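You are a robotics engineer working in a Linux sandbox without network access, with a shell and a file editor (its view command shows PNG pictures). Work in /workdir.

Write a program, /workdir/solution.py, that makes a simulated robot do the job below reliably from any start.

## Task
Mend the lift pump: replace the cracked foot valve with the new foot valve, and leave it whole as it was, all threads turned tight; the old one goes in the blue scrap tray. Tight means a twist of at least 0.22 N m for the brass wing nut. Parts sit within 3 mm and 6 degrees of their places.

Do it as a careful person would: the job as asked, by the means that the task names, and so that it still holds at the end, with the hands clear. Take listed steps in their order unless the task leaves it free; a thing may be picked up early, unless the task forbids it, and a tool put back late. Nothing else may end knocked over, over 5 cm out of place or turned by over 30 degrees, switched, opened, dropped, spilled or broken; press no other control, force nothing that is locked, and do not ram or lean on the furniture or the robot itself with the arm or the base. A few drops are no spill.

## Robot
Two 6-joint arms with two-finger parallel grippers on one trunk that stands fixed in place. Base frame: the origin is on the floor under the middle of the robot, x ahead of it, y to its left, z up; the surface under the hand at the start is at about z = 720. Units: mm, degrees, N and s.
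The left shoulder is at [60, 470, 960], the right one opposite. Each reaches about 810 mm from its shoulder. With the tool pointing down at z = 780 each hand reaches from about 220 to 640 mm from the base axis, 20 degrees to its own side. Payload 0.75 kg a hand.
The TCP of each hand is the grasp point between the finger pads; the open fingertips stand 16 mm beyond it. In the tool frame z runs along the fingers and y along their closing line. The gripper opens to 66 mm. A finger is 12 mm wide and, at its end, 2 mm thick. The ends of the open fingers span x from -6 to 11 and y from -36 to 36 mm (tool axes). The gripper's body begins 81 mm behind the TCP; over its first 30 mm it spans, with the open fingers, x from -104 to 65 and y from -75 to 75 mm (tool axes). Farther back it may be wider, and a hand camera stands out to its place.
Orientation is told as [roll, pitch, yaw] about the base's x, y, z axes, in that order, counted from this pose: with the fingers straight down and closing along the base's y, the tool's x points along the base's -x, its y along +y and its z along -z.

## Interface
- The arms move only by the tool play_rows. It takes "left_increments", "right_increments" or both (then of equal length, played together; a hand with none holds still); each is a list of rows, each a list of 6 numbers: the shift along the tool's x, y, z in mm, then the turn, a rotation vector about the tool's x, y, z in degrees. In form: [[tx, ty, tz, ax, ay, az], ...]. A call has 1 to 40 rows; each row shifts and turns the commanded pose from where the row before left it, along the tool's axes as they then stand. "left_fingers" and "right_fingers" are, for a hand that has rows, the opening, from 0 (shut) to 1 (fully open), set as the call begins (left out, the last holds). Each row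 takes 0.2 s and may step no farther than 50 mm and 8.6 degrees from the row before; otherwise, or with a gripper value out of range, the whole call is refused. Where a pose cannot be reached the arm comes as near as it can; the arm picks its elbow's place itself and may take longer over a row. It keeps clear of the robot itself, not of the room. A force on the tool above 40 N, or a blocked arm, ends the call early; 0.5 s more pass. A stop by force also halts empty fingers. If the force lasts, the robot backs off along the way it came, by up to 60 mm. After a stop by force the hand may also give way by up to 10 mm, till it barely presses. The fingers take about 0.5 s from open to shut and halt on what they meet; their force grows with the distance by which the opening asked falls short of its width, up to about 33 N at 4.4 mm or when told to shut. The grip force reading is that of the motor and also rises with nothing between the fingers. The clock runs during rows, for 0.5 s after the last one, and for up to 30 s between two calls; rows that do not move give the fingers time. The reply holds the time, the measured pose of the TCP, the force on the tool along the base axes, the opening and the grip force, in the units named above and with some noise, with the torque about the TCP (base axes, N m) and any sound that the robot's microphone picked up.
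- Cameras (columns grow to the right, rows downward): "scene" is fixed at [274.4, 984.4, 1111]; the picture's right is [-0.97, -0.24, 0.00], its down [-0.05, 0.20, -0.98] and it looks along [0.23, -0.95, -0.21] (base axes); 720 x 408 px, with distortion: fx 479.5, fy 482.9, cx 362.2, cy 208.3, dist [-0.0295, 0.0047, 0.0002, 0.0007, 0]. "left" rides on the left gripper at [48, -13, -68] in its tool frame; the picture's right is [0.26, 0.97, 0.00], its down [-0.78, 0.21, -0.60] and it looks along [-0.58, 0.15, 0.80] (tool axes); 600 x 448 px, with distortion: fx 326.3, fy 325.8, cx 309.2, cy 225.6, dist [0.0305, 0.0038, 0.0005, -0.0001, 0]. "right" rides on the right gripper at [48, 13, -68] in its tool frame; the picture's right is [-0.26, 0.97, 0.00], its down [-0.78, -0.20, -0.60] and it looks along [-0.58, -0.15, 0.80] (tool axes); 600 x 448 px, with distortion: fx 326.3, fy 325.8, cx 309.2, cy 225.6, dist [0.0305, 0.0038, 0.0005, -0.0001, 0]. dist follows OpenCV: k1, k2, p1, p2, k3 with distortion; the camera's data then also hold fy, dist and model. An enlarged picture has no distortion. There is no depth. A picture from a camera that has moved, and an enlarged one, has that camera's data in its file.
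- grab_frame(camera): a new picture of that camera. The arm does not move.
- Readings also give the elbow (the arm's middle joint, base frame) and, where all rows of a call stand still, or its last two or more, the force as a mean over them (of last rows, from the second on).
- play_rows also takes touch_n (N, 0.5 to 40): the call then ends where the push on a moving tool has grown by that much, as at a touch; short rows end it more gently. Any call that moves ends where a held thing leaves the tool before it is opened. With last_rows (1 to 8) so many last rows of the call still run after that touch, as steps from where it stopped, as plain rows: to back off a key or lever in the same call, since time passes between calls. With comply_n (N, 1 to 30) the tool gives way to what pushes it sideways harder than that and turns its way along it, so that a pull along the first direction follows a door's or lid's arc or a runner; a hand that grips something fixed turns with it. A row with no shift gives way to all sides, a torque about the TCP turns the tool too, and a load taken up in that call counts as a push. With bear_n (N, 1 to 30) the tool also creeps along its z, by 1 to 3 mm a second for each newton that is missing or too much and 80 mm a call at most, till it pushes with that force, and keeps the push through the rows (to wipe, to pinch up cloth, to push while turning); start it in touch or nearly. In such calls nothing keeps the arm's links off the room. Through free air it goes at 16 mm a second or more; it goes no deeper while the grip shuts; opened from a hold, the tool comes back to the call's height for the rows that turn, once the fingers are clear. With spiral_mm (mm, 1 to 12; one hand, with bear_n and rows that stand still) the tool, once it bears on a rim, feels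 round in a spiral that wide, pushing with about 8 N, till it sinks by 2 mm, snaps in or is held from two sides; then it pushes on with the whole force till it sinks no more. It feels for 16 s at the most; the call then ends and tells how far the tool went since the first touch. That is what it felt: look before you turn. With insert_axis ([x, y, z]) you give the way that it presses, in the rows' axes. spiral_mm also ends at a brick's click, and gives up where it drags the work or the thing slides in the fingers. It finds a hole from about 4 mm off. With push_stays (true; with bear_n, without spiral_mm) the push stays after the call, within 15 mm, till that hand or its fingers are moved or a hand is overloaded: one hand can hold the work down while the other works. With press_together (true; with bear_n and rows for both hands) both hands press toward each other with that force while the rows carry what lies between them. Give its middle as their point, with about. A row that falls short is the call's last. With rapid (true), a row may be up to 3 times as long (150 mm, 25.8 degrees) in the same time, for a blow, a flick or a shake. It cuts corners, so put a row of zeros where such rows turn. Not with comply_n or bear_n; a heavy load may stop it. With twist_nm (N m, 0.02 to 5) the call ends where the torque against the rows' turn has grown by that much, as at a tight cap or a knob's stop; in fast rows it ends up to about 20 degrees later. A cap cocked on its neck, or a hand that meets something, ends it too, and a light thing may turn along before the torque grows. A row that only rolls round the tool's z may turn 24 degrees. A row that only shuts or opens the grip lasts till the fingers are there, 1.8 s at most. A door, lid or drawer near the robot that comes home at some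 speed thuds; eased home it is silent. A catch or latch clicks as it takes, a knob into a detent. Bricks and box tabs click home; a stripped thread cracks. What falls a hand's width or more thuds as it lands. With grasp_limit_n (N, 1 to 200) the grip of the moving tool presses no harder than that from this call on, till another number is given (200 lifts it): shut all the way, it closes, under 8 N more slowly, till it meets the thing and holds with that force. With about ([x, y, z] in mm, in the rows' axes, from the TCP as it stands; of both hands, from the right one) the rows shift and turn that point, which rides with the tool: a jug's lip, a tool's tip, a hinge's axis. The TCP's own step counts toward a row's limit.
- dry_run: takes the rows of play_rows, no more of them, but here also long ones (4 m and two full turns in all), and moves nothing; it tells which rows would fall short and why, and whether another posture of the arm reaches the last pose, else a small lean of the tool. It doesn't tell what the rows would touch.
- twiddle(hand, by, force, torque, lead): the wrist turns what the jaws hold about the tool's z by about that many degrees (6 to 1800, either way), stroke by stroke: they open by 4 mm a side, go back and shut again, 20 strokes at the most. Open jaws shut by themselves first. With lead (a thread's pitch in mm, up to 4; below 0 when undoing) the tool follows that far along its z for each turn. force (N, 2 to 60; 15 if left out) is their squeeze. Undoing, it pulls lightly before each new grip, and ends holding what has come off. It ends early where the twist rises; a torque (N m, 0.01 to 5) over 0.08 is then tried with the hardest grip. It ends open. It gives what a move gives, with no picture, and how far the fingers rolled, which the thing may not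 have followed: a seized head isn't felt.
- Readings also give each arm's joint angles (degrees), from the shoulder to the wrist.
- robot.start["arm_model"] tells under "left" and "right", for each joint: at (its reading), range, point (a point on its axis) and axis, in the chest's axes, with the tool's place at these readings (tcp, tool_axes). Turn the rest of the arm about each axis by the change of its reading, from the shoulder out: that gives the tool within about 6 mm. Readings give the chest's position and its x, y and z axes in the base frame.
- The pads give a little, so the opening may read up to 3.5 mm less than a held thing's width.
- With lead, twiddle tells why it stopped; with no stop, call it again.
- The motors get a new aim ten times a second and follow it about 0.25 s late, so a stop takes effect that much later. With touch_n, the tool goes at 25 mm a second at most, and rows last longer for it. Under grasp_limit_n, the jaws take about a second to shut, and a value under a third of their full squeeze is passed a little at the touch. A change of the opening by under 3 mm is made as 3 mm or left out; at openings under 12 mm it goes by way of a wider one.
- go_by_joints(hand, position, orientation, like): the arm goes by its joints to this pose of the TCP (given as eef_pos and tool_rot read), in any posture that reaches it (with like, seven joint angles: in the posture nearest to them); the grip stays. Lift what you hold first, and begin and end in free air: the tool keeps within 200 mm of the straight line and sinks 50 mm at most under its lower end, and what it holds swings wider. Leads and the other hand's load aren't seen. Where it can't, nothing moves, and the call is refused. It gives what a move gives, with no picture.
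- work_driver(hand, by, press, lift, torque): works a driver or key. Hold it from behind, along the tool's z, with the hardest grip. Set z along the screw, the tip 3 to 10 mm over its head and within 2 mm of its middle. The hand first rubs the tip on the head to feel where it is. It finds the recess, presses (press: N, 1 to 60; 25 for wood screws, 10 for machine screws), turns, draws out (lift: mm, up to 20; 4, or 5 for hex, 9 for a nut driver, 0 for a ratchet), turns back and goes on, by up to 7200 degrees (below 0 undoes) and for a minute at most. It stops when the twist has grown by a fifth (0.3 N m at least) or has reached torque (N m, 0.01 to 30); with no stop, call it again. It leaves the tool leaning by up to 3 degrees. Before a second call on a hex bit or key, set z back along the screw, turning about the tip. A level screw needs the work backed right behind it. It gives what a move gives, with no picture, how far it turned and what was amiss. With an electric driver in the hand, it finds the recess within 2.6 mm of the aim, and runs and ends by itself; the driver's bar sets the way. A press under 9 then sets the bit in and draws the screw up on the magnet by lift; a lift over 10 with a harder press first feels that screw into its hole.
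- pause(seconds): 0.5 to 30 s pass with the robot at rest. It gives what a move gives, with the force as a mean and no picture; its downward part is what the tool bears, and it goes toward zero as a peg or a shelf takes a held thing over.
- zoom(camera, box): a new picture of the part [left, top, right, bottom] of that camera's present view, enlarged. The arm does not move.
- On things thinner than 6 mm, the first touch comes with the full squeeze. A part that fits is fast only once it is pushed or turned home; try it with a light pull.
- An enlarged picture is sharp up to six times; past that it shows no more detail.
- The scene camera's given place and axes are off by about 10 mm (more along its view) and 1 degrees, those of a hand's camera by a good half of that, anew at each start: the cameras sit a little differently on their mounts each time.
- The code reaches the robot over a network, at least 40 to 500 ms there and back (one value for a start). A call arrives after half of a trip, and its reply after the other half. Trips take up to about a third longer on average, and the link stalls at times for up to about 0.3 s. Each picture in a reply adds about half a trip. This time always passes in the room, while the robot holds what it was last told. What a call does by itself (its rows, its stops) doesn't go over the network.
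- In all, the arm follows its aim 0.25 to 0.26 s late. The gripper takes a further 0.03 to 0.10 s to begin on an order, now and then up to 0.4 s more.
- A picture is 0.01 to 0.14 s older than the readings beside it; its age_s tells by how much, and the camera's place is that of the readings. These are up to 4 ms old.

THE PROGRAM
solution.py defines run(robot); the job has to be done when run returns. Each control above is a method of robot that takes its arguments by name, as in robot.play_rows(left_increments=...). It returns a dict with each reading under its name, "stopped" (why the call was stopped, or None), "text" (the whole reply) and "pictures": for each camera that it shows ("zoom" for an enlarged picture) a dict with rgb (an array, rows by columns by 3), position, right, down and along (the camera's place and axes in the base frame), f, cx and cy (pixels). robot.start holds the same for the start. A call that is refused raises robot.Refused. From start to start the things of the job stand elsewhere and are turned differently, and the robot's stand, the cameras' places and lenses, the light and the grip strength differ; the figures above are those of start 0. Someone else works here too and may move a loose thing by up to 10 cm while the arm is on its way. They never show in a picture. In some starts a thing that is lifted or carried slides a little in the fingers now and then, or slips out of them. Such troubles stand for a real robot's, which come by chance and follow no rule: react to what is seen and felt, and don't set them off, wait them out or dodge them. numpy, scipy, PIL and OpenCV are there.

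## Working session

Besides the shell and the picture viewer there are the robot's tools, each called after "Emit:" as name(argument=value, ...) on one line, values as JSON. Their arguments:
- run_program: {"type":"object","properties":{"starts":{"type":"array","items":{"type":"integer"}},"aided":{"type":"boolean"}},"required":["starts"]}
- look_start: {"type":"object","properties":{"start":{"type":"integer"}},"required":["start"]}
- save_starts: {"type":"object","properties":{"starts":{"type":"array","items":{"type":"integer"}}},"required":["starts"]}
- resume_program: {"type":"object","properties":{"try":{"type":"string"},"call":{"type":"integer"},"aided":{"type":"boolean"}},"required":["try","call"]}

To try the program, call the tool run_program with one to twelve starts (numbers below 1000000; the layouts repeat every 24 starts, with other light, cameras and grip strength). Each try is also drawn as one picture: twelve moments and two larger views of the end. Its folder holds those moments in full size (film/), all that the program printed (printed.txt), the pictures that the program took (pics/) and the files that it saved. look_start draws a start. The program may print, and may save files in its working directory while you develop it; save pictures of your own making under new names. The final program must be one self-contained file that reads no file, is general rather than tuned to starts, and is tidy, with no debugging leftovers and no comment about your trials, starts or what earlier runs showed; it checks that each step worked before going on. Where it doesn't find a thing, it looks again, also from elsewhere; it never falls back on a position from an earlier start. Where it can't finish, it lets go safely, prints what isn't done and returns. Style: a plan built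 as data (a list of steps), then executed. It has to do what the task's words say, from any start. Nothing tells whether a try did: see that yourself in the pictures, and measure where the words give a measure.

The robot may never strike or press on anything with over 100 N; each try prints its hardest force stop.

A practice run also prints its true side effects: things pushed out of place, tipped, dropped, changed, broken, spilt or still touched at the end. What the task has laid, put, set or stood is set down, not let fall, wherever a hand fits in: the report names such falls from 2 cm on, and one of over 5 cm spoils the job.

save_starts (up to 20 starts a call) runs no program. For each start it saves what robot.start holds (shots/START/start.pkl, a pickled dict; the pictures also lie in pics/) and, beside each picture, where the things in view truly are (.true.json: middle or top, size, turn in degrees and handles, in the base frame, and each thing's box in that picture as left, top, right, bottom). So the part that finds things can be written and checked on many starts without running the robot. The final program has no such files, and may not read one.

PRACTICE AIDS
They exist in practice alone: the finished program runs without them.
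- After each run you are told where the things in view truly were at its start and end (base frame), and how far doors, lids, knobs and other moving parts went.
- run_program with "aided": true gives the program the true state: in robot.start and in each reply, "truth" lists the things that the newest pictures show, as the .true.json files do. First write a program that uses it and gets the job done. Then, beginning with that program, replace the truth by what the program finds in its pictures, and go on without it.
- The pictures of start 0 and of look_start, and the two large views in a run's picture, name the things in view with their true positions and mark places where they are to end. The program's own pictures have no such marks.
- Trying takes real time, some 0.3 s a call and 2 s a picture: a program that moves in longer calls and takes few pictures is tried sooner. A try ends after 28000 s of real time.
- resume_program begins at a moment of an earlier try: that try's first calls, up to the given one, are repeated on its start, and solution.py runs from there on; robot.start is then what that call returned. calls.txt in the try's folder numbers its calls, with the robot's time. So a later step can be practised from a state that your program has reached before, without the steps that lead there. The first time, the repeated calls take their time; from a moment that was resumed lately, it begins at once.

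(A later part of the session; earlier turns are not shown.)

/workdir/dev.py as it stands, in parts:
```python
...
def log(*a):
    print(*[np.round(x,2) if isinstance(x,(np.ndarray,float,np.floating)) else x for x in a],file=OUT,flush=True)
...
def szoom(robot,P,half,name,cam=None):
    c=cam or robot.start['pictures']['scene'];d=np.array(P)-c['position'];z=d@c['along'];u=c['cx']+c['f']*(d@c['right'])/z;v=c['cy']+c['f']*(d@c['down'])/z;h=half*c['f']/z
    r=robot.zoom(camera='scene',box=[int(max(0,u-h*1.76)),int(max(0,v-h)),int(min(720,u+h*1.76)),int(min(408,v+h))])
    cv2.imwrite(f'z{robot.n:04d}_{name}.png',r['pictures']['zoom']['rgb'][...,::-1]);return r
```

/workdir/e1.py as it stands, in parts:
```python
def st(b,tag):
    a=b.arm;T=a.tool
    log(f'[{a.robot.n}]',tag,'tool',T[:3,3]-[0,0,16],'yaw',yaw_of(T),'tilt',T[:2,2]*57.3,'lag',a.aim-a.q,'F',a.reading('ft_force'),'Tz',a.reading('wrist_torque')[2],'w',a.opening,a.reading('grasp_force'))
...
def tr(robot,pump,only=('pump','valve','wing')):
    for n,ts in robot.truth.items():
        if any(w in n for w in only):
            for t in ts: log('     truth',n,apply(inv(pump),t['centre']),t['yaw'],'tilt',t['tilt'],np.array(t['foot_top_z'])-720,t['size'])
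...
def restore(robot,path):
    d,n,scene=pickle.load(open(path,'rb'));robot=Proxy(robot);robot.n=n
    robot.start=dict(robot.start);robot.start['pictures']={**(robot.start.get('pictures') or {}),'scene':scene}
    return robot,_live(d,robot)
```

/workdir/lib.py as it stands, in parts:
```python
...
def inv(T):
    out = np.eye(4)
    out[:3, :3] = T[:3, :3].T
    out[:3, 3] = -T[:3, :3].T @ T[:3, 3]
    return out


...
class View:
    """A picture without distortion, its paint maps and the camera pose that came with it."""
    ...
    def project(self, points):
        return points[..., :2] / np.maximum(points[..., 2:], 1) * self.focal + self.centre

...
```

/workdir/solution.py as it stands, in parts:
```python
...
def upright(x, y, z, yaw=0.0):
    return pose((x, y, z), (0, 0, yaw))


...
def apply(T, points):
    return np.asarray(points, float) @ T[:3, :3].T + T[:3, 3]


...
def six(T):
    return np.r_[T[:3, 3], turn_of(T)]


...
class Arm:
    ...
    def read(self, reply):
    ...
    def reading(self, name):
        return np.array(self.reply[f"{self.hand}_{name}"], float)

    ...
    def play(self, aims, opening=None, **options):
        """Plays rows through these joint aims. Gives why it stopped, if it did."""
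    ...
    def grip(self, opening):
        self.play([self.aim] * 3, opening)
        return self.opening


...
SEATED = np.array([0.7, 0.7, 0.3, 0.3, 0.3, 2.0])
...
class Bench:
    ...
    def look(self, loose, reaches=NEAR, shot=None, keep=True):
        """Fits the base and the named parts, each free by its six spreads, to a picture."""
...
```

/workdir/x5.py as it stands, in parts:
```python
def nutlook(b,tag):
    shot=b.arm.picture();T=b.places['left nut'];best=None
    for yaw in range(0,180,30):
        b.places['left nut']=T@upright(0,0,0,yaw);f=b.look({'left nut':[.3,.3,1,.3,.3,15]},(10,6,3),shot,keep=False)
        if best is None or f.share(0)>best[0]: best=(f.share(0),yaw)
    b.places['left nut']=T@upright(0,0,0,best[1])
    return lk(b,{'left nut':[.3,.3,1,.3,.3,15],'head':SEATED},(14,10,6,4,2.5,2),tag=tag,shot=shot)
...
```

```bash
cd /workdir; cat runs/013_start0/log.txt | grep -v "  head\|0. -52. 164" | cut -c1-230
```

```text
[157] look nut cam corr [ 0.1   0.27 -0.3   0.01 -0.05 -0.04] {'left nut': (104, 72), 'head': (77, 58), 'base': (191, 165)}
        left nut [ -0.25  51.75 159.42  -0.2   -0.08 101.45]
     truth brass wing nut [  0.  52. 172.] -168.0 tilt 0 [159. 184.] [44.0, 19.0, 25.0]
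[159] turned tool [ -0.75  51.94 164.11] yaw 24.44 tilt [ 0.33 -0.15] lag [-0.35 -1.26  0.56  0.08 -0.35  0.57] F [10.4 -3.7 -0.1] Tz -0.08 w 16.4 32.9
[160] lifted tool [ -0.31  52.01 203.13] yaw 24.69 tilt [ 0.22 -0.15] lag [ 0.02 -1.67  0.09 -0.07 -0.52 -0.2 ] F [-0.6 -0.3 -6. ] Tz 0.03 w 16.4 32.8
[161] look held cam corr [-0.38 -0.62  0.22 -0.08  0.13  0.1 ] {'left nut': (85, 62), 'head': (145, 130), 'base': (81, 73)}
        left nut [ -0.29  52.07 198.15  -0.41   0.33 -84.83] hold [   0.19    0.3   -20.48   -0.48    0.6  -109.51]
     truth brass wing nut [  0.  52. 211.] 4.0 tilt 0 [198. 223.] [44.0, 19.0, 25.0]
[163] look held cam corr [-0.19  0.37 -0.27 -0.05  0.09  0.02] {'left nut': (84, 65), 'head': (104, 90), 'base': (108, 106)}
        left nut [  0.07  51.9  189.07  -0.03  -0.15 -20.84] hold [   0.44    0.32  -20.82   -0.1    -0.15 -110.66]
     truth brass wing nut [  1.  51. 201.] 69.0 tilt 0 [189. 214.] [44.0, 19.0, 25.0]
[172] over tool [ -1.27  52.61 168.77] yaw 89.83 tilt [-0.46  0.21] lag [ 0.   -1.51  0.59 -0.13 -0.2  -0.01] F [11.9 -2.7 -2. ] Tz -0.01 w 16.4 32.8
[173] look held cam corr [ 0.06  0.17 -0.09 -0.01 -0.01 -0.02] {'left nut': (80, 63), 'head': (113, 102), 'base': (98, 96)}
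        left nut [ -1.83  53.34 164.04   0.55   0.34 -21.02] hold [   0.57    0.33  -20.93    0.23   -0.45 -110.85]
     truth brass wing nut [ -1.  52. 176.] 69.0 tilt 0 [164. 189.] [44.0, 19.0, 25.0]
CKPT over 174
[175] pressed tool [  0.2   52.23 164.36] yaw 89.71 tilt [ 0.06 -0.23] lag [-0.36  0.45  0.82  0.3  -1.05 -0.25] F [ 4.9 -2.8 10.3] Tz 0.09 w 16.4 32.7
[ -0.11  52.72 159.42   0.19  -0.24 -21.14]
     truth brass wing nut [  0.  52. 172.] 69.0 tilt 0 [159. 184.] [44.0, 19.0, 25.0]
[177] turned None tool [ -0.34  52.19 163.49] yaw -89.75 tilt [ 0.13 -0.87] lag [-0.19  0.42  0.71 -0.12 -0.96 -0.52] F [-2.5  0.3  6.4] Tz 0.1 w 16.4 32.6
     truth brass wing nut [  0.  52. 171.] -111.0 tilt 0 [159. 184.] [44.0, 19.0, 25.0]
[179] pull tool [ -0.85  52.1  163.94] yaw -89.93 tilt [-0.08 -0.9 ] lag [-0.01 -1.86 -0.8  -0.12  0.41  0.22] F [ -7.6   0.7 -18.9] Tz 0.1 w 16.4 33.1
[182] back tool [  0.25  51.99 165.07] yaw 89.43 tilt [-0.14 -0.61] lag [-0.05 -0.81  0.44  0.03 -0.5   0.58] F [ 4.8 -0.1  0. ] Tz -0.09 w 46.5 0.0
[183] look nut cam corr [-0.13 -0.19 -0.25 -0.04  0.02  0.02] {'left nut': (105, 80), 'head': (128, 112), 'base': (104, 95)}
        left nut [ -0.08  52.1  159.1   -0.03  -0.06 158.45]
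     truth brass wing nut [  0.  52. 171.] -111.0 tilt 0 [159. 184.] [44.0, 19.0, 25.0]
[184] centred tool [  0.62  51.75 164.07] yaw 68.21 tilt [0.25 0.25] lag [ 0.19 -0.1   0.72  0.15 -0.45 -0.25] F [-2.  -0.3  0. ] Tz 0.08 w 46.5 0.1
CKPT t0 184
[185] grip tool [ -0.09  51.85 163.95] yaw 68.14 tilt [0.02 0.23] lag [ 0.21 -0.11  0.72  0.07 -0.65 -0.14] F [-7.3  2.1  0.9] Tz 0.1 w 17.8 33.5
[186] turned None tool [ -0.42  52.04 163.45] yaw -111.37 tilt [ 0.17 -0.13] lag [ 0.2  -0.13  0.66  0.06 -0.51 -0.64] F [-0.4  0.2  1.8] Tz 0.11 w 17.8 32.7
     truth brass wing nut [  0.  52. 171.] 69.0 tilt 0 [158. 183.] [44.0, 19.0, 25.0]
[188] pull tool [ -0.75  52.05 163.73] yaw -111.51 tilt [ 0.01 -0.18] lag [-0.08 -1.86 -0.83  0.1   0.64  0.22] F [ -4.9   1.5 -17.5] Tz 0.06 w 17.8 32.4
[191] back tool [ -1.05  51.88 163.53] yaw 68.33 tilt [-0.32  0.14] lag [-0.08 -0.82  0.2   0.12 -0.48  0.25] F [ 0.9 -0.2 -1.1] Tz -0.08 w 46.9 0.1
CKPT t1 191
[192] grip tool [ -0.52  51.26 164.02] yaw 68.54 tilt [-0.18 -0.01] lag [-0.09 -0.81  0.27  0.01 -0.4   0.06] F [-3.7  0.5 -0.1] Tz 0.0 w 17.8 33.1
[193] turned None tool [ -0.51  52.64 163.5 ] yaw -110.49 tilt [-0.01 -0.27] lag [-0.   -0.85  0.23  0.09 -0.28 -0.85] F [-7.8  1.1 -0.4] Tz 0.1 w 17.8 33.1
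[196] back tool [ -0.76  51.38 163.27] yaw 68.95 tilt [-0.32 -0.18] lag [-0.11 -0.84  0.21 -0.09 -0.4   0.66] F [ 0.   0.2 -1.6] Tz -0.05 w 46.9 0.2
CKPT t2 196
[197] grip tool [ -0.24  51.17 163.38] yaw 69.35 tilt [-0.21 -0.21] lag [-0.12 -0.86  0.27 -0.1  -0.32  0.26] F [ 1.7 -0.5  0.2] Tz -0.14 w 17.8 33.5
[198] turned None tool [ -0.52  52.46 163.09] yaw -109.88 tilt [-0.12 -0.45] lag [-0.05 -0.89  0.26 -0.01 -0.32 -0.46] F [-6.6  1.5 -0.7] Tz 0.1 w 17.8 32.9
[201] back tool [  0.48  50.89 164.26] yaw 69.61 tilt [-0.11 -0.47] lag [-0.1  -0.79  0.4  -0.11 -0.31  0.63] F [ 6.4 -1.9 -0.3] Tz -0.07 w 46.9 0.1
[202] look nut cam corr [-0.04  0.01 -0.36 -0.07  0.04 -0.  ] {'left nut': (103, 82), 'head': (146, 125), 'base': (119, 108)}
        left nut [ -0.1   52.17 157.01  -0.02  -0.03 -18.63]
     truth brass wing nut [  0.  52. 169.] 71.0 tilt 0 [157. 182.] [44.0, 19.0, 25.0]
CKPT t3 202
[203] grip tool [ -0.29  51.63 164.26] yaw 70.27 tilt [-0.26 -0.31] lag [-0.09 -0.77  0.36  0.01 -0.49 -0.05] F [-2.5  0.8 -0.1] Tz 0.04 w 17.8 32.6
[204] turned None tool [ -0.32  52.28 163.76] yaw -108.95 tilt [-0.18 -0.63] lag [-0.04 -0.8   0.32 -0.02 -0.4  -0.76] F [ 1.1 -0.2  0.4] Tz 0.14 w 17.8 33.4
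[207] back tool [ -1.01  51.34 165.21] yaw 70.33 tilt [-0.63 -0.54] lag [-0.09 -0.83  0.52 -0.09 -0.9   0.82] F [-7.6  2.  -1.4] Tz -0.06 w 46.9 0.0
[208] centred tool [  0.87  52.15 161.29] yaw 71.53 tilt [ 0.22 -0.35] lag [ 0.37 -0.77  0.61 -0.21 -0.13  0.4 ] F [ 7.9 -0.7  0.5] Tz -0.07 w 46.9 0.0
CKPT t4 208
[209] grip tool [ -0.12  52.38 161.2 ] yaw 71.65 tilt [-0.04 -0.18] lag [ 0.33 -0.78  0.61 -0.11 -0.42  0.22] F [0.5 0.5 0.7] Tz -0.08 w 17.8 32.8
[210] turned None tool [ -0.64  51.48 160.89] yaw -107.7 tilt [ 0.01 -0.57] lag [ 0.23 -0.79  0.57 -0.23 -0.35 -0.51] F [ 2.7  0.3 -0.2] Tz 0.12 w 17.8 32.8
[213] back tool [ -1.66  51.11 161.55] yaw 71.68 tilt [-0.48 -0.28] lag [-0.   -0.83  0.29 -0.12 -0.56  0.72] F [-6.1  1.6 -2.2] Tz -0.07 w 46.9 0.1
[214] centred tool [  0.08  53.06 161.46] yaw 71.46 tilt [0.05 0.21] lag [ 0.03 -0.02  0.63  0.09 -0.29 -0.33] F [ 1.5 -0.5  1.7] Tz 0.05 w 46.9 0.1
CKPT t5 214
[215] grip tool [  0.07  52.97 161.46] yaw 71.26 tilt [0.06 0.21] lag [ 0.02 -0.02  0.63  0.08 -0.29 -0.13] F [-3.7  1.6  1.2] Tz -0.06 w 17.8 32.8
[216] turned None tool [ -0.51  51.07 161.07] yaw -108.48 tilt [-0.03 -0.36] lag [-0.1  -0.15  0.78 -0.24 -0.39 -0.45] F [ 0.4 -0.4  3.7] Tz 0.13 w 17.8 32.7
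[219] back tool [ -2.52  50.23 161.11] yaw 70.8 tilt [-0.76 -0.21] lag [ 0.   -0.78  0.17 -0.17 -0.7   0.79] F [-5.4  0.3 -2.8] Tz -0.09 w 46.9 0.0
[220] look nut cam corr [ 0.02  0.07 -0.31 -0.03  0.03  0.01] {'left nut': (100, 87), 'head': (152, 135), 'base': (112, 103)}
        left nut [ -0.14  52.23 155.07  -0.09   0.06 164.5 ]
     truth brass wing nut [  0.  52. 168.] -106.0 tilt 0 [155. 180.] [44.0, 19.0, 25.0]
[221] centred tool [ -0.28  52.22 160.05] yaw 74.54 tilt [-0.16 -0.02] lag [-0.29 -0.8   0.7  -0.03 -0.45  0.31] F [ 6.7 -2.4 -0.1] Tz -0.07 w 46.9 0.0
CKPT t6 221
[222] grip tool [ -0.12  52.27 159.89] yaw 74.6 tilt [-0.08 -0.09] lag [-0.26 -0.77  0.61 -0.09 -0.3   0.29] F [10.3 -2.7  2.4] Tz -0.02 w 17.8 33.0
[223] turned None tool [ -0.4   51.68 159.61] yaw -104.73 tilt [-0.07 -0.6 ] lag [-0.27 -0.82  0.65 -0.35 -0.31 -0.32] F [-1.  -1.  -0.3] Tz 0.14 w 17.8 32.8
[226] back tool [ -1.24  50.56 160.5 ] yaw 74.69 tilt [-0.41 -0.5 ] lag [ 0.01 -0.69  0.24 -0.12 -0.51  0.62] F [-6.8  1.7 -1.8] Tz -0.04 w 46.9 0.1
[227] centred tool [  0.81  51.51 160.7 ] yaw 74.9 tilt [ 0.14 -0.24] lag [ 0.08 -0.74  0.89 -0.21 -0.43 -0.3 ] F [ 7.4 -1.5  0.3] Tz 0.11 w 46.9 0.1
CKPT t7 227
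[228] grip tool [ -0.29  52.03 160.49] yaw 74.74 tilt [-0.17 -0.05] lag [ 0.06 -0.76  0.88 -0.11 -0.76 -0.18] F [0.6 1.3 0.3] Tz -0.03 w 17.8 32.7
[229] turned None tool [ -0.36  52.29 159.99] yaw -105.03 tilt [-0.04 -0.35] lag [ 0.06 -0.77  0.8  -0.12 -0.63 -0.41] F [ 7.1 -2.2  0.9] Tz 0.1 w 17.8 32.7
[232] back tool [ -0.79  51.55 161.02] yaw 74.44 tilt [-0.31 -0.12] lag [ 0.01 -0.72  0.48 -0.13 -0.55  0.54] F [-0.6  0.9 -0.6] Tz -0.07 w 46.9 0.1
CKPT t8 232
[233] grip tool [ -0.48  51.34 161.13] yaw 74.86 tilt [-0.27 -0.19] lag [ 0.02 -0.75  0.56 -0.19 -0.54  0.14] F [-2.8  0.2  1.2] Tz 0.01 w 17.8 33.0
[234] turned None tool [ -0.36  52.39 160.64] yaw -104.42 tilt [-0.1  -0.33] lag [ 0.04 -0.77  0.49 -0.04 -0.43 -0.59] F [ 3.8 -1.2 -0.8] Tz 0.11 w 17.8 33.2
[237] back tool [ -0.33  51.65 162.02] yaw 75.03 tilt [-0.3  -0.21] lag [ 0.06 -0.73  0.56 -0.22 -0.52  0.63] F [ 0.4  0.  -2. ] Tz -0.06 w 46.9 0.2
[238] look nut cam corr [-0.17 -0.01 -0.14 -0.05  0.03 -0.02] {'left nut': (105, 90), 'head': (141, 124), 'base': (126, 116)}
        left nut [ -0.22  52.17 153.13  -0.    -0.1  -14.62]
     truth brass wing nut [  0.  52. 166.] 76.0 tilt 0 [153. 178.] [44.0, 19.0, 25.0]
[239] centred tool [ -0.41  52.77 157.89] yaw 75.52 tilt [-0.08  0.16] lag [ 0.38 -0.01  0.74 -0.02 -0.47  0.15] F [3.6 0.  3.2] Tz -0.07 w 46.9 0.1
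CKPT t9 239
[240] grip tool [ -0.04  52.56 157.89] yaw 75.52 tilt [0.02 0.1 ] lag [ 0.38 -0.01  0.75 -0.06 -0.36  0.16] F [-2.   1.1  1.4] Tz -0.04 w 17.8 33.2
[241] turned None tool [ -0.63  51.19 157.47] yaw -103.93 tilt [ 0.06 -0.18] lag [ 0.2  -0.11  0.83 -0.07 -0.39 -0.57] F [ 4.9 -0.5  3.7] Tz 0.15 w 17.8 33.0
[244] back tool [ -0.75  50.16 158.34] yaw 75.32 tilt [-0.19 -0.14] lag [ 0.05 -0.71  0.39 -0.22 -0.52  0.72] F [-2.6  0.1 -1.7] Tz -0.07 w 46.9 0.1
[245] centred tool [ -0.47  51.26 158.08] yaw 75.23 tilt [-0.18  0.06] lag [-0.38 -0.79  0.98 -0.05 -0.81 -0.36] F [ 1.3 -1.3 -0.5] Tz 0.1 w 46.9 0.0
CKPT t10 245
[246] grip tool [ -0.21  51.77 157.05] yaw 75.07 tilt [-0.05 -0.06] lag [-0.29 -0.76  0.71 -0.14 -0.42 -0.08] F [ 4.2 -2.2  0.1] Tz 0.01 w 17.8 32.8
[247] turned None tool [ -0.08  53.51 156.63] yaw -104.53 tilt [ 0.03 -0.46] lag [-0.07 -0.77  0.64 -0.25 -0.3  -0.23] F [11.3 -3.   0.7] Tz 0.03 w 17.1 33.4
[250] back tool [  0.81  52.28 156.54] yaw 74.67 tilt [ 0.11 -0.44] lag [-0.03 -0.75  0.42 -0.15 -0.3   0.78] F [ 5.5 -2.5  0.2] Tz -0.03 w 47.2 0.1
CKPT t11 250
[251] grip tool [  0.33  52.97 156.64] yaw 75.32 tilt [-0.04 -0.28] lag [-0.02 -0.74  0.43 -0.04 -0.49  0.11] F [10.  -2.4  2.9] Tz -0.12 w 17.5 32.6
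   [252] play_rows: stopped in row 5 (left hand): the torque grew by the amount asked; the commanded pose is now the measured one
[252] turned stopped in row 5 (left hand): the torque grew by the amount asked; the commanded pose is now the measured one tool [ -0.64  51.34 156.57] yaw 36.97 tilt [-0.15 -0.61] lag [0. 0. 0. 0. 0. 0.] F [ 1.8 -1.  -1.2] Tz 0.07
     truth brass wing nut [  0.  52. 164.] 68.0 tilt 0 [152. 177.] [44.0, 19.0, 25.0]
real 213.14
```

```bash
cd /workdir; python - <<'E'
s=open('x5.py').read()
open('e1.py','a').write(s[:s.index('def run')])
E
cat > x6.py <<'E'
def run(robot):
    robot,b=restore(robot,'/workdir/runs/013_start0/ck_t11.pkl');a=b.arm;pump=upright(555,280,720);t0=time.time()
    R=np.eye(6)[5]*a.spin_sign
    nutlook(b,'nut');tr(robot,pump,['wing'])
    a.grip(0);a0=a.aim.copy()
    for k in list(range(3,33,3))+list(range(32,60,1))+list(range(60,120,3)):
        s=a.play([a0-R*k]*4);st(b,f'{k} {s}')
        if k%3==0 and k<60 or k%12==0:
            b.look({'left nut':[.3,.3,.3,.3,.3,5],'head':SEATED},(14,10,6,4,2.5,2));log('      nut',six(b.places['left nut']),[t['yaw'] for t in robot.truth['brass wing nut']])
        if s or 'heard' in a.reply['text'] or abs(a.reading('wrist_torque')[2])>2.5: break
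    szoom(robot,apply(pump,(0,52,165)),40,'nut');tr(robot,pump,['wing'])
E
cat src/*.py dev.py e1.py x6.py > solution.py
```

```text
(no output)
```

Emit:
resume_program(try="runs/013_start0", call=250, aided=true)

```text
start 0: the program ran to its end; ended at 451 s after 52 calls; force stops 0; side effects: lift nut0 is still touched; picture: runs/014_start0/film.png
truly, at the start (base frame, mm): new foot valve middle [396.0, 290.0, 732.0], turned -60.0 degrees; pump barrel middle [532.0, 280.0, 810.0], turned -90.0 degrees; pump plunger middle [555.0, 280.0, 844.0], turned -90.0 degrees; pump head middle [555.0, 280.0, 872.0], turned -90.0 degrees; brass wing nut middle [555.0, 332.0, 884.0], turned -90.0 degrees; brass wing nut middle [555.0, 228.0, 884.0], turned -90.0 degrees; red pump knob middle [555.0, 280.0, 913.0], turned -90.0 degrees; brass bush middle [375.0, -546.0, 731.0], turned -90.0 degrees; brass bush middle [445.0, -540.0, 731.0], turned -90.0 degrees; pale roller middle [570.0, -547.0, 793.0], turned -90.0 degrees; brass bush middle [375.0, -614.0, 731.0], turned -90.0 degrees; brass bush middle [445.0, -608.0, 731.0], turned -90.0 degrees; pale roller middle [570.0, -625.0, 793.0], turned -90.0 degrees; brass bush middle [445.0, -676.0, 731.0], turned -90.0 degrees; brass bush middle [375.0, -682.0, 731.0], turned -90.0 degrees; roller holder middle [570.0, -625.0, 734.0], turned -90.0 degrees
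truly, at the end (base frame, mm): new foot valve middle [396.0, 290.0, 732.0], turned -60.0 degrees; pump barrel middle [532.0, 280.0, 810.0], turned -90.0 degrees; pump plunger middle [556.0, 280.0, 848.0], turned -91.0 degrees; pump head middle [556.0, 280.0, 872.0], turned -90.0 degrees; brass wing nut middle [555.0, 332.0, 884.0], turned 68.0 degrees; brass wing nut middle [555.0, 228.0, 884.0], turned -90.0 degrees; red pump knob middle [534.0, 468.0, 738.0], turned -89.0 degrees; leaflet middle [775.0, 307.0, 853.0], turned -95.0 degrees; brass bush middle [375.0, -546.0, 731.0], turned -90.0 degrees; brass bush middle [445.0, -540.0, 731.0], turned -90.0 degrees; pale roller middle [570.0, -547.0, 793.0], turned -90.0 degrees; brass bush middle [375.0, -614.0, 731.0], turned -90.0 degrees; brass bush middle [445.0, -608.0, 731.0], turned -90.0 degrees; pale roller middle [570.0, -625.0, 793.0], turned -90.0 degrees; brass bush middle [445.0, -676.0, 731.0], turned -90.0 degrees; brass bush middle [375.0, -682.0, 731.0], turned -90.0 degrees
```

```bash
cd /workdir; cat runs/014_start0/log.txt | grep -v "  head\|0. -52. 164" | cut -c1-230 | sed 's/tilt \[[^]]*\]//'
```

```text
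[251] look nut cam corr [ 0.17  0.16 -0.25 -0.03 -0.02  0.02] {'left nut': (108, 99), 'head': (153, 133), 'base': (122, 110)}
        left nut [ -0.11  52.12 152.02  -0.    -0.05  -2.78]
     truth brass wing nut [  0.  52. 164.] 88.0 tilt 0 [152. 177.] [44.0, 19.0, 25.0]
[253] 3 None tool [ -0.03  53.13 156.79] yaw 72.38  lag [-0.01 -0.73  0.4  -0.03 -0.52  0.01] F [-2.   0.7 -0.5] Tz 0.05 w 17.1 32.8
      nut [ -0.1   52.13 152.08   0.03  -0.05  -2.72] [88.0, -90.0]
[255] 6 None tool [  0.09  53.32 156.56] yaw 69.44  lag [ 0.03 -0.73  0.4  -0.09 -0.51 -0.01] F [-0.3  0.  -0.2] Tz 0.05 w 16.8 32.8
      nut [ -0.17  52.17 152.14   0.02  -0.06  -2.21] [88.0, -90.0]
[257] 9 None tool [  0.14  52.85 156.61] yaw 66.47  lag [ 0.   -0.74  0.42 -0.12 -0.51 -0.08] F [-2.5  0.2 -0.4] Tz 0.14 w 16.8 33.0
      nut [ -0.18  52.12 152.13   0.04  -0.    -2.66] [87.0, -90.0]
[259] 12 None tool [  0.1   52.86 156.63] yaw 63.8  lag [ 0.01 -0.72  0.39 -0.22 -0.45 -0.37] F [ 6.8 -3.2  0.5] Tz 0.27 w 16.4 33.1
      nut [ -0.12  52.19 152.14  -0.     0.05  -3.72] [87.0, -90.0]
[261] 15 None tool [ -0.1   52.65 156.67] yaw 60.92  lag [ 0.02 -0.72  0.39 -0.22 -0.45 -0.47] F [ 0.6 -0.9 -0.3] Tz 0.21 w 16.4 32.8
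      nut [ -0.13  52.15 152.12   0.     0.08  -6.61] [84.0, -90.0]
[263] 18 None tool [ -0.1   52.68 156.61] yaw 58.18  lag [ 0.04 -0.73  0.39 -0.3  -0.45 -0.69] F [ 0.6 -0.3  0.7] Tz 0.33 w 16.4 32.9
      nut [ -0.25  52.12 152.09   0.01   0.05  -9.26] [81.0, -90.0]
[265] 21 None tool [ -0.03  52.43 156.41] yaw 55.16  lag [ 0.01 -0.75  0.43 -0.32 -0.49 -0.7 ] F [-0.6  0.  -0.2] Tz 0.37 w 16.4 33.2
      nut [ -0.23  52.05 152.03   0.01   0.07 -11.84] [79.0, -90.0]
[267] 24 None tool [ -0.25  52.36 156.31] yaw 52.35  lag [ 0.01 -0.75  0.43 -0.34 -0.49 -0.9 ] F [0.  0.6 0. ] Tz 0.39 w 16.4 32.9
      nut [ -0.19  52.   152.     0.01   0.11 -14.23] [76.0, -90.0]
[269] 27 None tool [ -0.26  52.44 156.16] yaw 49.41  lag [-0.   -0.75  0.44 -0.31 -0.49 -0.98] F [ 0.  -0.7 -0.4] Tz 0.39 w 16.8 33.3
      nut [ -0.2   51.98 151.96   0.     0.15 -16.31] [74.0, -90.0]
[271] 30 None tool [ -0.16  52.29 156.04] yaw 46.13  lag [-0.   -0.75  0.44 -0.33 -0.49 -0.68] F [ 4.2 -2.1  0.1] Tz 0.41 w 16.8 33.5
      nut [ -0.19  51.93 151.9   -0.02   0.17 -19.22] [71.0, -90.0]
[273] 32 None tool [ -0.18  52.28 156.19] yaw 44.64  lag [-0.01 -0.75  0.44 -0.32 -0.48 -1.18] F [-0.9 -1.4 -0.1] Tz 0.41 w 16.8 33.2
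[274] 33 None tool [ -0.17  52.3  156.2 ] yaw 43.51  lag [-0.04 -0.75  0.44 -0.23 -0.48 -1.1 ] F [ 0.2 -0.5 -1.3] Tz 0.41 w 16.8 33.1
      nut [ -0.14  51.96 151.91  -0.04   0.19 -21.72] [69.0, -90.0]
[276] 34 None tool [ -0.32  52.11 156.14] yaw 42.12  lag [ 0.02 -0.76  0.45 -0.42 -0.5  -0.6 ] F [-5.9  0.8  0.2] Tz 0.39 w 16.8 33.0
[277] 35 None tool [ -0.28  52.1  156.16] yaw 41.62  lag [ 0.02 -0.75  0.44 -0.41 -0.48 -1.1 ] F [ 1.  -1.7  0.7] Tz 0.44 w 16.8 33.5
[278] 36 None tool [ -0.39  52.01 156.15] yaw 40.57  lag [ 0.   -0.75  0.44 -0.41 -0.5  -1.07] F [ 2.7 -1.3  1.1] Tz 0.46 w 16.8 32.7
      nut [ -0.06  51.95 151.88  -0.06   0.2  -22.71] [68.0, -90.0]
[280] 37 None tool [ -0.45  51.85 156.33] yaw 39.44  lag [-0.04 -0.74  0.43 -0.33 -0.5  -0.99] F [-0.8 -0.9  0.6] Tz 0.43 w 16.8 33.2
[281] 38 None tool [ -0.56  51.73 156.23] yaw 38.42  lag [-0.06 -0.75  0.42 -0.31 -0.51 -1.  ] F [-0.6 -0.6 -0.5] Tz 0.49 w 16.8 33.1
[282] 39 None tool [ -0.69  51.75 156.24] yaw 37.52  lag [-0.07 -0.77  0.45 -0.31 -0.58 -1.1 ] F [ 0.6 -1.2 -0.4] Tz 0.51 w 17.1 32.7
      nut [  0.    51.91 151.82  -0.06   0.21 -22.46] [68.0, -90.0]
[284] 40 None tool [ -0.61  51.59 156.36] yaw 36.4  lag [-0.07 -0.77  0.45 -0.32 -0.58 -1.  ] F [ 0.1 -1.4  0.2] Tz 0.6 w 17.1 32.7
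[285] 41 None tool [ -0.62  51.69 156.36] yaw 35.9  lag [-0.06 -0.77  0.45 -0.32 -0.58 -1.5 ] F [-7.7 -0.8  0.4] Tz 0.7 w 17.1 33.2
[286] 42 None tool [ -0.6   51.62 156.35] yaw 34.89  lag [-0.02 -0.76  0.44 -0.45 -0.57 -1.41] F [-1.2 -2.8 -1.1] Tz 0.82 w 17.5 33.0
      nut [  0.11  51.95 151.85  -0.07   0.2  -22.46] [68.0, -90.0]
[288] 43 None tool [ -0.88  51.52 156.3 ] yaw 34.44  lag [-0.02 -0.76  0.43 -0.43 -0.58 -1.98] F [-4.6  0.1 -0.8] Tz 1.11 w 17.5 32.6
[289] 44 None tool [ -0.7   51.63 156.41] yaw 32.95  lag [-0.01 -0.76  0.45 -0.42 -0.56 -1.48] F [-6.9 -0.2  0.4] Tz 0.75 w 17.8 33.3
[290] 45 None tool [ -0.41  51.65 156.41] yaw 32.02  lag [-0.03 -0.76  0.45 -0.34 -0.48 -1.59] F [-0.6 -1.6 -0.2] Tz 0.74 w 18.2 33.0
      nut [  0.05  51.95 151.83  -0.03   0.15 -22.3 ] [68.0, -90.0]
[292] 46 None tool [ -0.08  51.81 156.32] yaw 31.12  lag [-0.02 -0.75  0.43 -0.33 -0.4  -1.68] F [-0.2 -1.2 -0.3] Tz 0.75 w 18.5 33.1
[293] 47 None tool [ -0.07  51.72 156.7 ] yaw 30.2  lag [-0.03 -0.72  0.44 -0.31 -0.41 -1.79] F [-5.1 -0.8  0.5] Tz 0.8 w 18.5 33.2
[294] 48 None tool [  0.25  51.82 156.83] yaw 29.19  lag [-0.04 -0.74  0.5  -0.25 -0.41 -1.8 ] F [-1.2 -2.1 -0.1] Tz 0.89 w 18.9 32.8
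      nut [ -0.01  51.93 151.77  -0.01   0.09 -22.29] [68.0, -90.0]
[296] 49 None tool [  0.56  51.78 156.77] yaw 28.58  lag [-0.04 -0.73  0.48 -0.24 -0.36 -2.2 ] F [-1.9 -1.7  0. ] Tz 0.95 w 18.9 33.2
[297] 50 None tool [  0.56  51.76 156.77] yaw 28.42  lag [-0.01 -0.73  0.48 -0.32 -0.35 -2.98] F [-5.9 -1.7 -0.3] Tz 1.43 w 19.2 33.0
[298] 51 None tool [  0.63  51.86 156.76] yaw 28.08  lag [ 0.03 -0.74  0.49 -0.39 -0.34 -3.6 ] F [-8.8 -1.2 -0.1] Tz 1.96 w 19.2 32.6
      nut [  0.05  51.89 151.78   0.02   0.09 -22.3 ] [68.0, -90.0]
[300] 52 None tool [  0.55  51.77 156.62] yaw 27.81  lag [ 0.06 -0.76  0.5  -0.51 -0.33 -4.28] F [ 1.9 -5.2  0. ] Tz 2.29 w 19.2 33.1
[301] 53 None tool [  0.56  51.85 156.61] yaw 27.49  lag [ 0.1  -0.75  0.49 -0.6  -0.32 -4.89] F [ 0.4 -5.2  0. ] Tz 2.66 w 19.6 32.7
     truth brass wing nut [  0.  52. 164.] 68.0 tilt 0 [152. 177.] [44.0, 19.0, 25.0]
```

```bash
cd /workdir
cat src/*.py > lib.py; python - <<'E'
import pickle
from lib import *
np.set_printoptions(suppress=True,linewidth=200,precision=1)
ims=[]
for s in range(24):
    st=pickle.load(open(f'shots/{s}/start.pkl','rb'))
    print(s,st['left_eef_pos'],st['left_tool_rot'],st['right_eef_pos'],st['right_tool_rot'],st['chest position'],np.array(st['pictures']['scene']['position']))
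print(st['arm_model']['left']['range'],st['arm_model']['right']['range'],st.keys())
for s in (1,5,7,13,10,2):
    st=pickle.load(open(f'shots/{s}/start.pkl','rb'));v=View(st['pictures']['scene']);im=cv2.resize(v.rgb[...,::-1],None,fx=1.3,fy=1.3);W=inv(v.given)
    for (x,z),c in [((215,833),(0,255,255)),((160,833),(255,0,255)),((215,720),(0,255,0))]:
        P=np.array([(x,y,z) for y in range(-640,641,20)]);C=apply(W,P)
        for u in v.project(C[C[:,2]>50]): cv2.circle(im,tuple((u*1.3).astype(int)),1,c,-1)
    ims.append(im)
cv2.imwrite('v/plat.png',np.vstack([np.hstack(ims[i:i+2]) for i in (0,2,4)]))
E
```

```text
0 [360.3, 371.9, 1142.5] [0.4, 1.1, 0.0] [394.1, -470.1, 1033.9] [0.0, 1.1, 0.3] [-0.0, 0.1, 960.0] [ 274.4  984.4 1111. ]
1 [312.1, 424.9, 1112.6] [0.3, 0.9, 0.0] [394.2, -471.1, 1034.2] [-0.1, 1.1, 0.2] [0.0, 0.1, 960.0] [ -36.4 1334.5 1354.4]
2 [292.9, 299.7, 1144.4] [0.6, 0.9, 0.0] [286.5, -17.0, 1046.8] [-1.3, 0.7, 0.4] [0.0, -0.1, 960.4] [ 164.1  952.5 1263.1]
3 [330.0, 474.8, 1108.7] [0.0, 1.1, -0.1] [287.1, 3.4, 1046.9] [-1.3, 0.7, 0.5] [-0.1, 0.1, 960.1] [   7.5  985.1 1082.3]
4 [308.6, 365.4, 1150.3] [0.5, 0.9, 0.2] [287.1, 5.6, 1046.8] [-1.2, 0.7, 0.5] [0.2, -0.2, 960.0] [ 154.4  822.7 1542.1]
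5 [279.2, 312.1, 1164.1] [0.6, 0.9, -0.1] [394.7, -469.4, 1034.1] [0.1, 1.0, 0.2] [0.1, -0.2, 960.0] [ 186.  1223.9 1319.4]
6 [242.6, 376.6, 1115.5] [0.5, 0.8, 0.1] [394.1, -469.1, 1033.7] [-0.1, 1.1, -0.1] [0.0, -0.1, 960.0] [ 195.1 1305.3 1317.1]
7 [288.4, 11.2, 1047.0] [1.2, 0.7, -0.4] [320.7, -268.5, 1108.4] [-0.7, 0.9, 0.2] [-0.2, 0.1, 960.0] [ 769.   716.6 1089.3]
8 [349.8, 382.4, 1103.1] [0.2, 1.0, -0.1] [394.2, -471.0, 1033.9] [-0.1, 1.1, 0.2] [0.0, -0.2, 960.0] [ -21.6 1368.4 1234.8]
9 [301.1, 338.9, 1132.8] [0.5, 1.0, 0.0] [394.3, -470.9, 1034.1] [0.0, 1.1, 0.1] [0.1, -0.2, 960.0] [-164.1 1342.7 1213.9]
10 [314.8, 391.3, 1129.8] [0.4, 1.0, 0.1] [394.4, -469.3, 1033.6] [0.0, 1.1, -0.1] [0.0, -0.1, 960.0] [  79.2  922.3 1144. ]
11 [340.3, 451.6, 1129.6] [0.0, 1.1, 0.0] [394.4, -469.8, 1034.2] [0.1, 1.1, -0.3] [-0.0, -0.0, 959.9] [ 131.   907.9 1164.6]
12 [262.7, 326.4, 1159.6] [0.5, 0.9, -0.1] [287.1, -8.6, 1047.2] [-1.3, 0.7, 0.5] [-0.0, -0.2, 959.9] [ 224.   892.4 1080.6]
13 [325.6, 449.8, 1160.9] [0.0, 1.1, -0.1] [394.1, -470.2, 1033.5] [-0.1, 1.1, 0.3] [0.1, 0.0, 960.0] [ -41.7 1750.7 1505. ]
14 [362.5, 381.4, 1072.3] [0.3, 1.1, 0.0] [287.2, 6.9, 1047.0] [-1.3, 0.6, 0.5] [0.0, 0.0, 960.0] [  90.5  887.3 1186.3]
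15 [351.8, 436.8, 1091.0] [0.1, 1.0, 0.1] [286.8, -11.5, 1046.5] [-1.3, 0.7, 0.5] [0.2, 0.1, 960.0] [ 285.9 -475.4 1476.3]
16 [280.6, 423.2, 1132.2] [0.1, 1.0, 0.0] [394.1, -470.2, 1033.5] [0.0, 1.2, 0.3] [-0.2, -0.2, 960.1] [ 218.4  923.3 1198.5]
17 [353.8, 393.5, 1085.1] [0.4, 1.0, 0.0] [287.1, -3.8, 1046.6] [-1.3, 0.7, 0.5] [-0.0, -0.1, 960.3] [ 201.7  951.9 1113.2]
18 [351.1, 444.0, 1074.3] [0.0, 1.2, 0.1] [287.0, 4.2, 1046.7] [-1.3, 0.7, 0.6] [-0.2, -0.1, 960.0] [  72.7 -766.4 1514.9]
19 [326.3, 445.6, 1089.2] [0.2, 1.1, -0.1] [394.8, -470.5, 1034.0] [-0.1, 1.0, 0.0] [0.2, -0.1, 960.0] [   0.8 -671.8 1605.4]
20 [264.0, 375.6, 1114.5] [0.5, 0.9, -0.1] [394.1, -469.4, 1033.7] [0.0, 1.1, 0.4] [-0.1, -0.0, 959.9] [  -2.3  998.2 1675.5]
21 [429.6, 403.7, 1049.7] [0.2, 1.2, 0.0] [287.2, -9.1, 1046.8] [-1.3, 0.7, 0.5] [0.1, -0.0, 960.1] [ 200.8  917.8 1132.4]
22 [382.2, 395.2, 1073.4] [0.2, 1.0, 0.0] [394.5, -470.3, 1033.7] [0.1, 1.1, -0.1] [0.0, -0.0, 960.3] [ -48.4 -761.7 1930.8]
23 [336.3, 344.9, 1115.4] [0.5, 1.0, 0.0] [287.3, -0.0, 1047.1] [-1.2, 0.7, 0.5] [-0.1, 0.1, 960.0] [  34.6 1241.  1285. ]
[[-175.0, 175.0], [-104.0, 70.0], [0.0, 0.0], [2.0, 178.0], [-175.0, 175.0], [-105.0, 126.0], [-175.0, 175.0]] [[-175.0, 175.0], [-104.0, 70.0], [0.0, 0.0], [2.0, 178.0], [-175.0, 175.0], [-105.0, 126.0], [-175.0, 175.0]] dict_keys(['stopped', 'text', 'clock', 'left_eef_pos', 'left_tool_rot', 'left_ft_force', 'left_wrist_torque', 'left_grip_width', 'left_grasp_force', 'left_joint angles', 'left_elbow', 'right_eef_pos', 'right_tool_rot', 'right_ft_force', 'right_wrist_torque', 'right_grip_width', 'right_grasp_force', 'right_joint angles', 'right_elbow', 'chest position', 'chest axes', 'pictures', 'arm_model'])
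```

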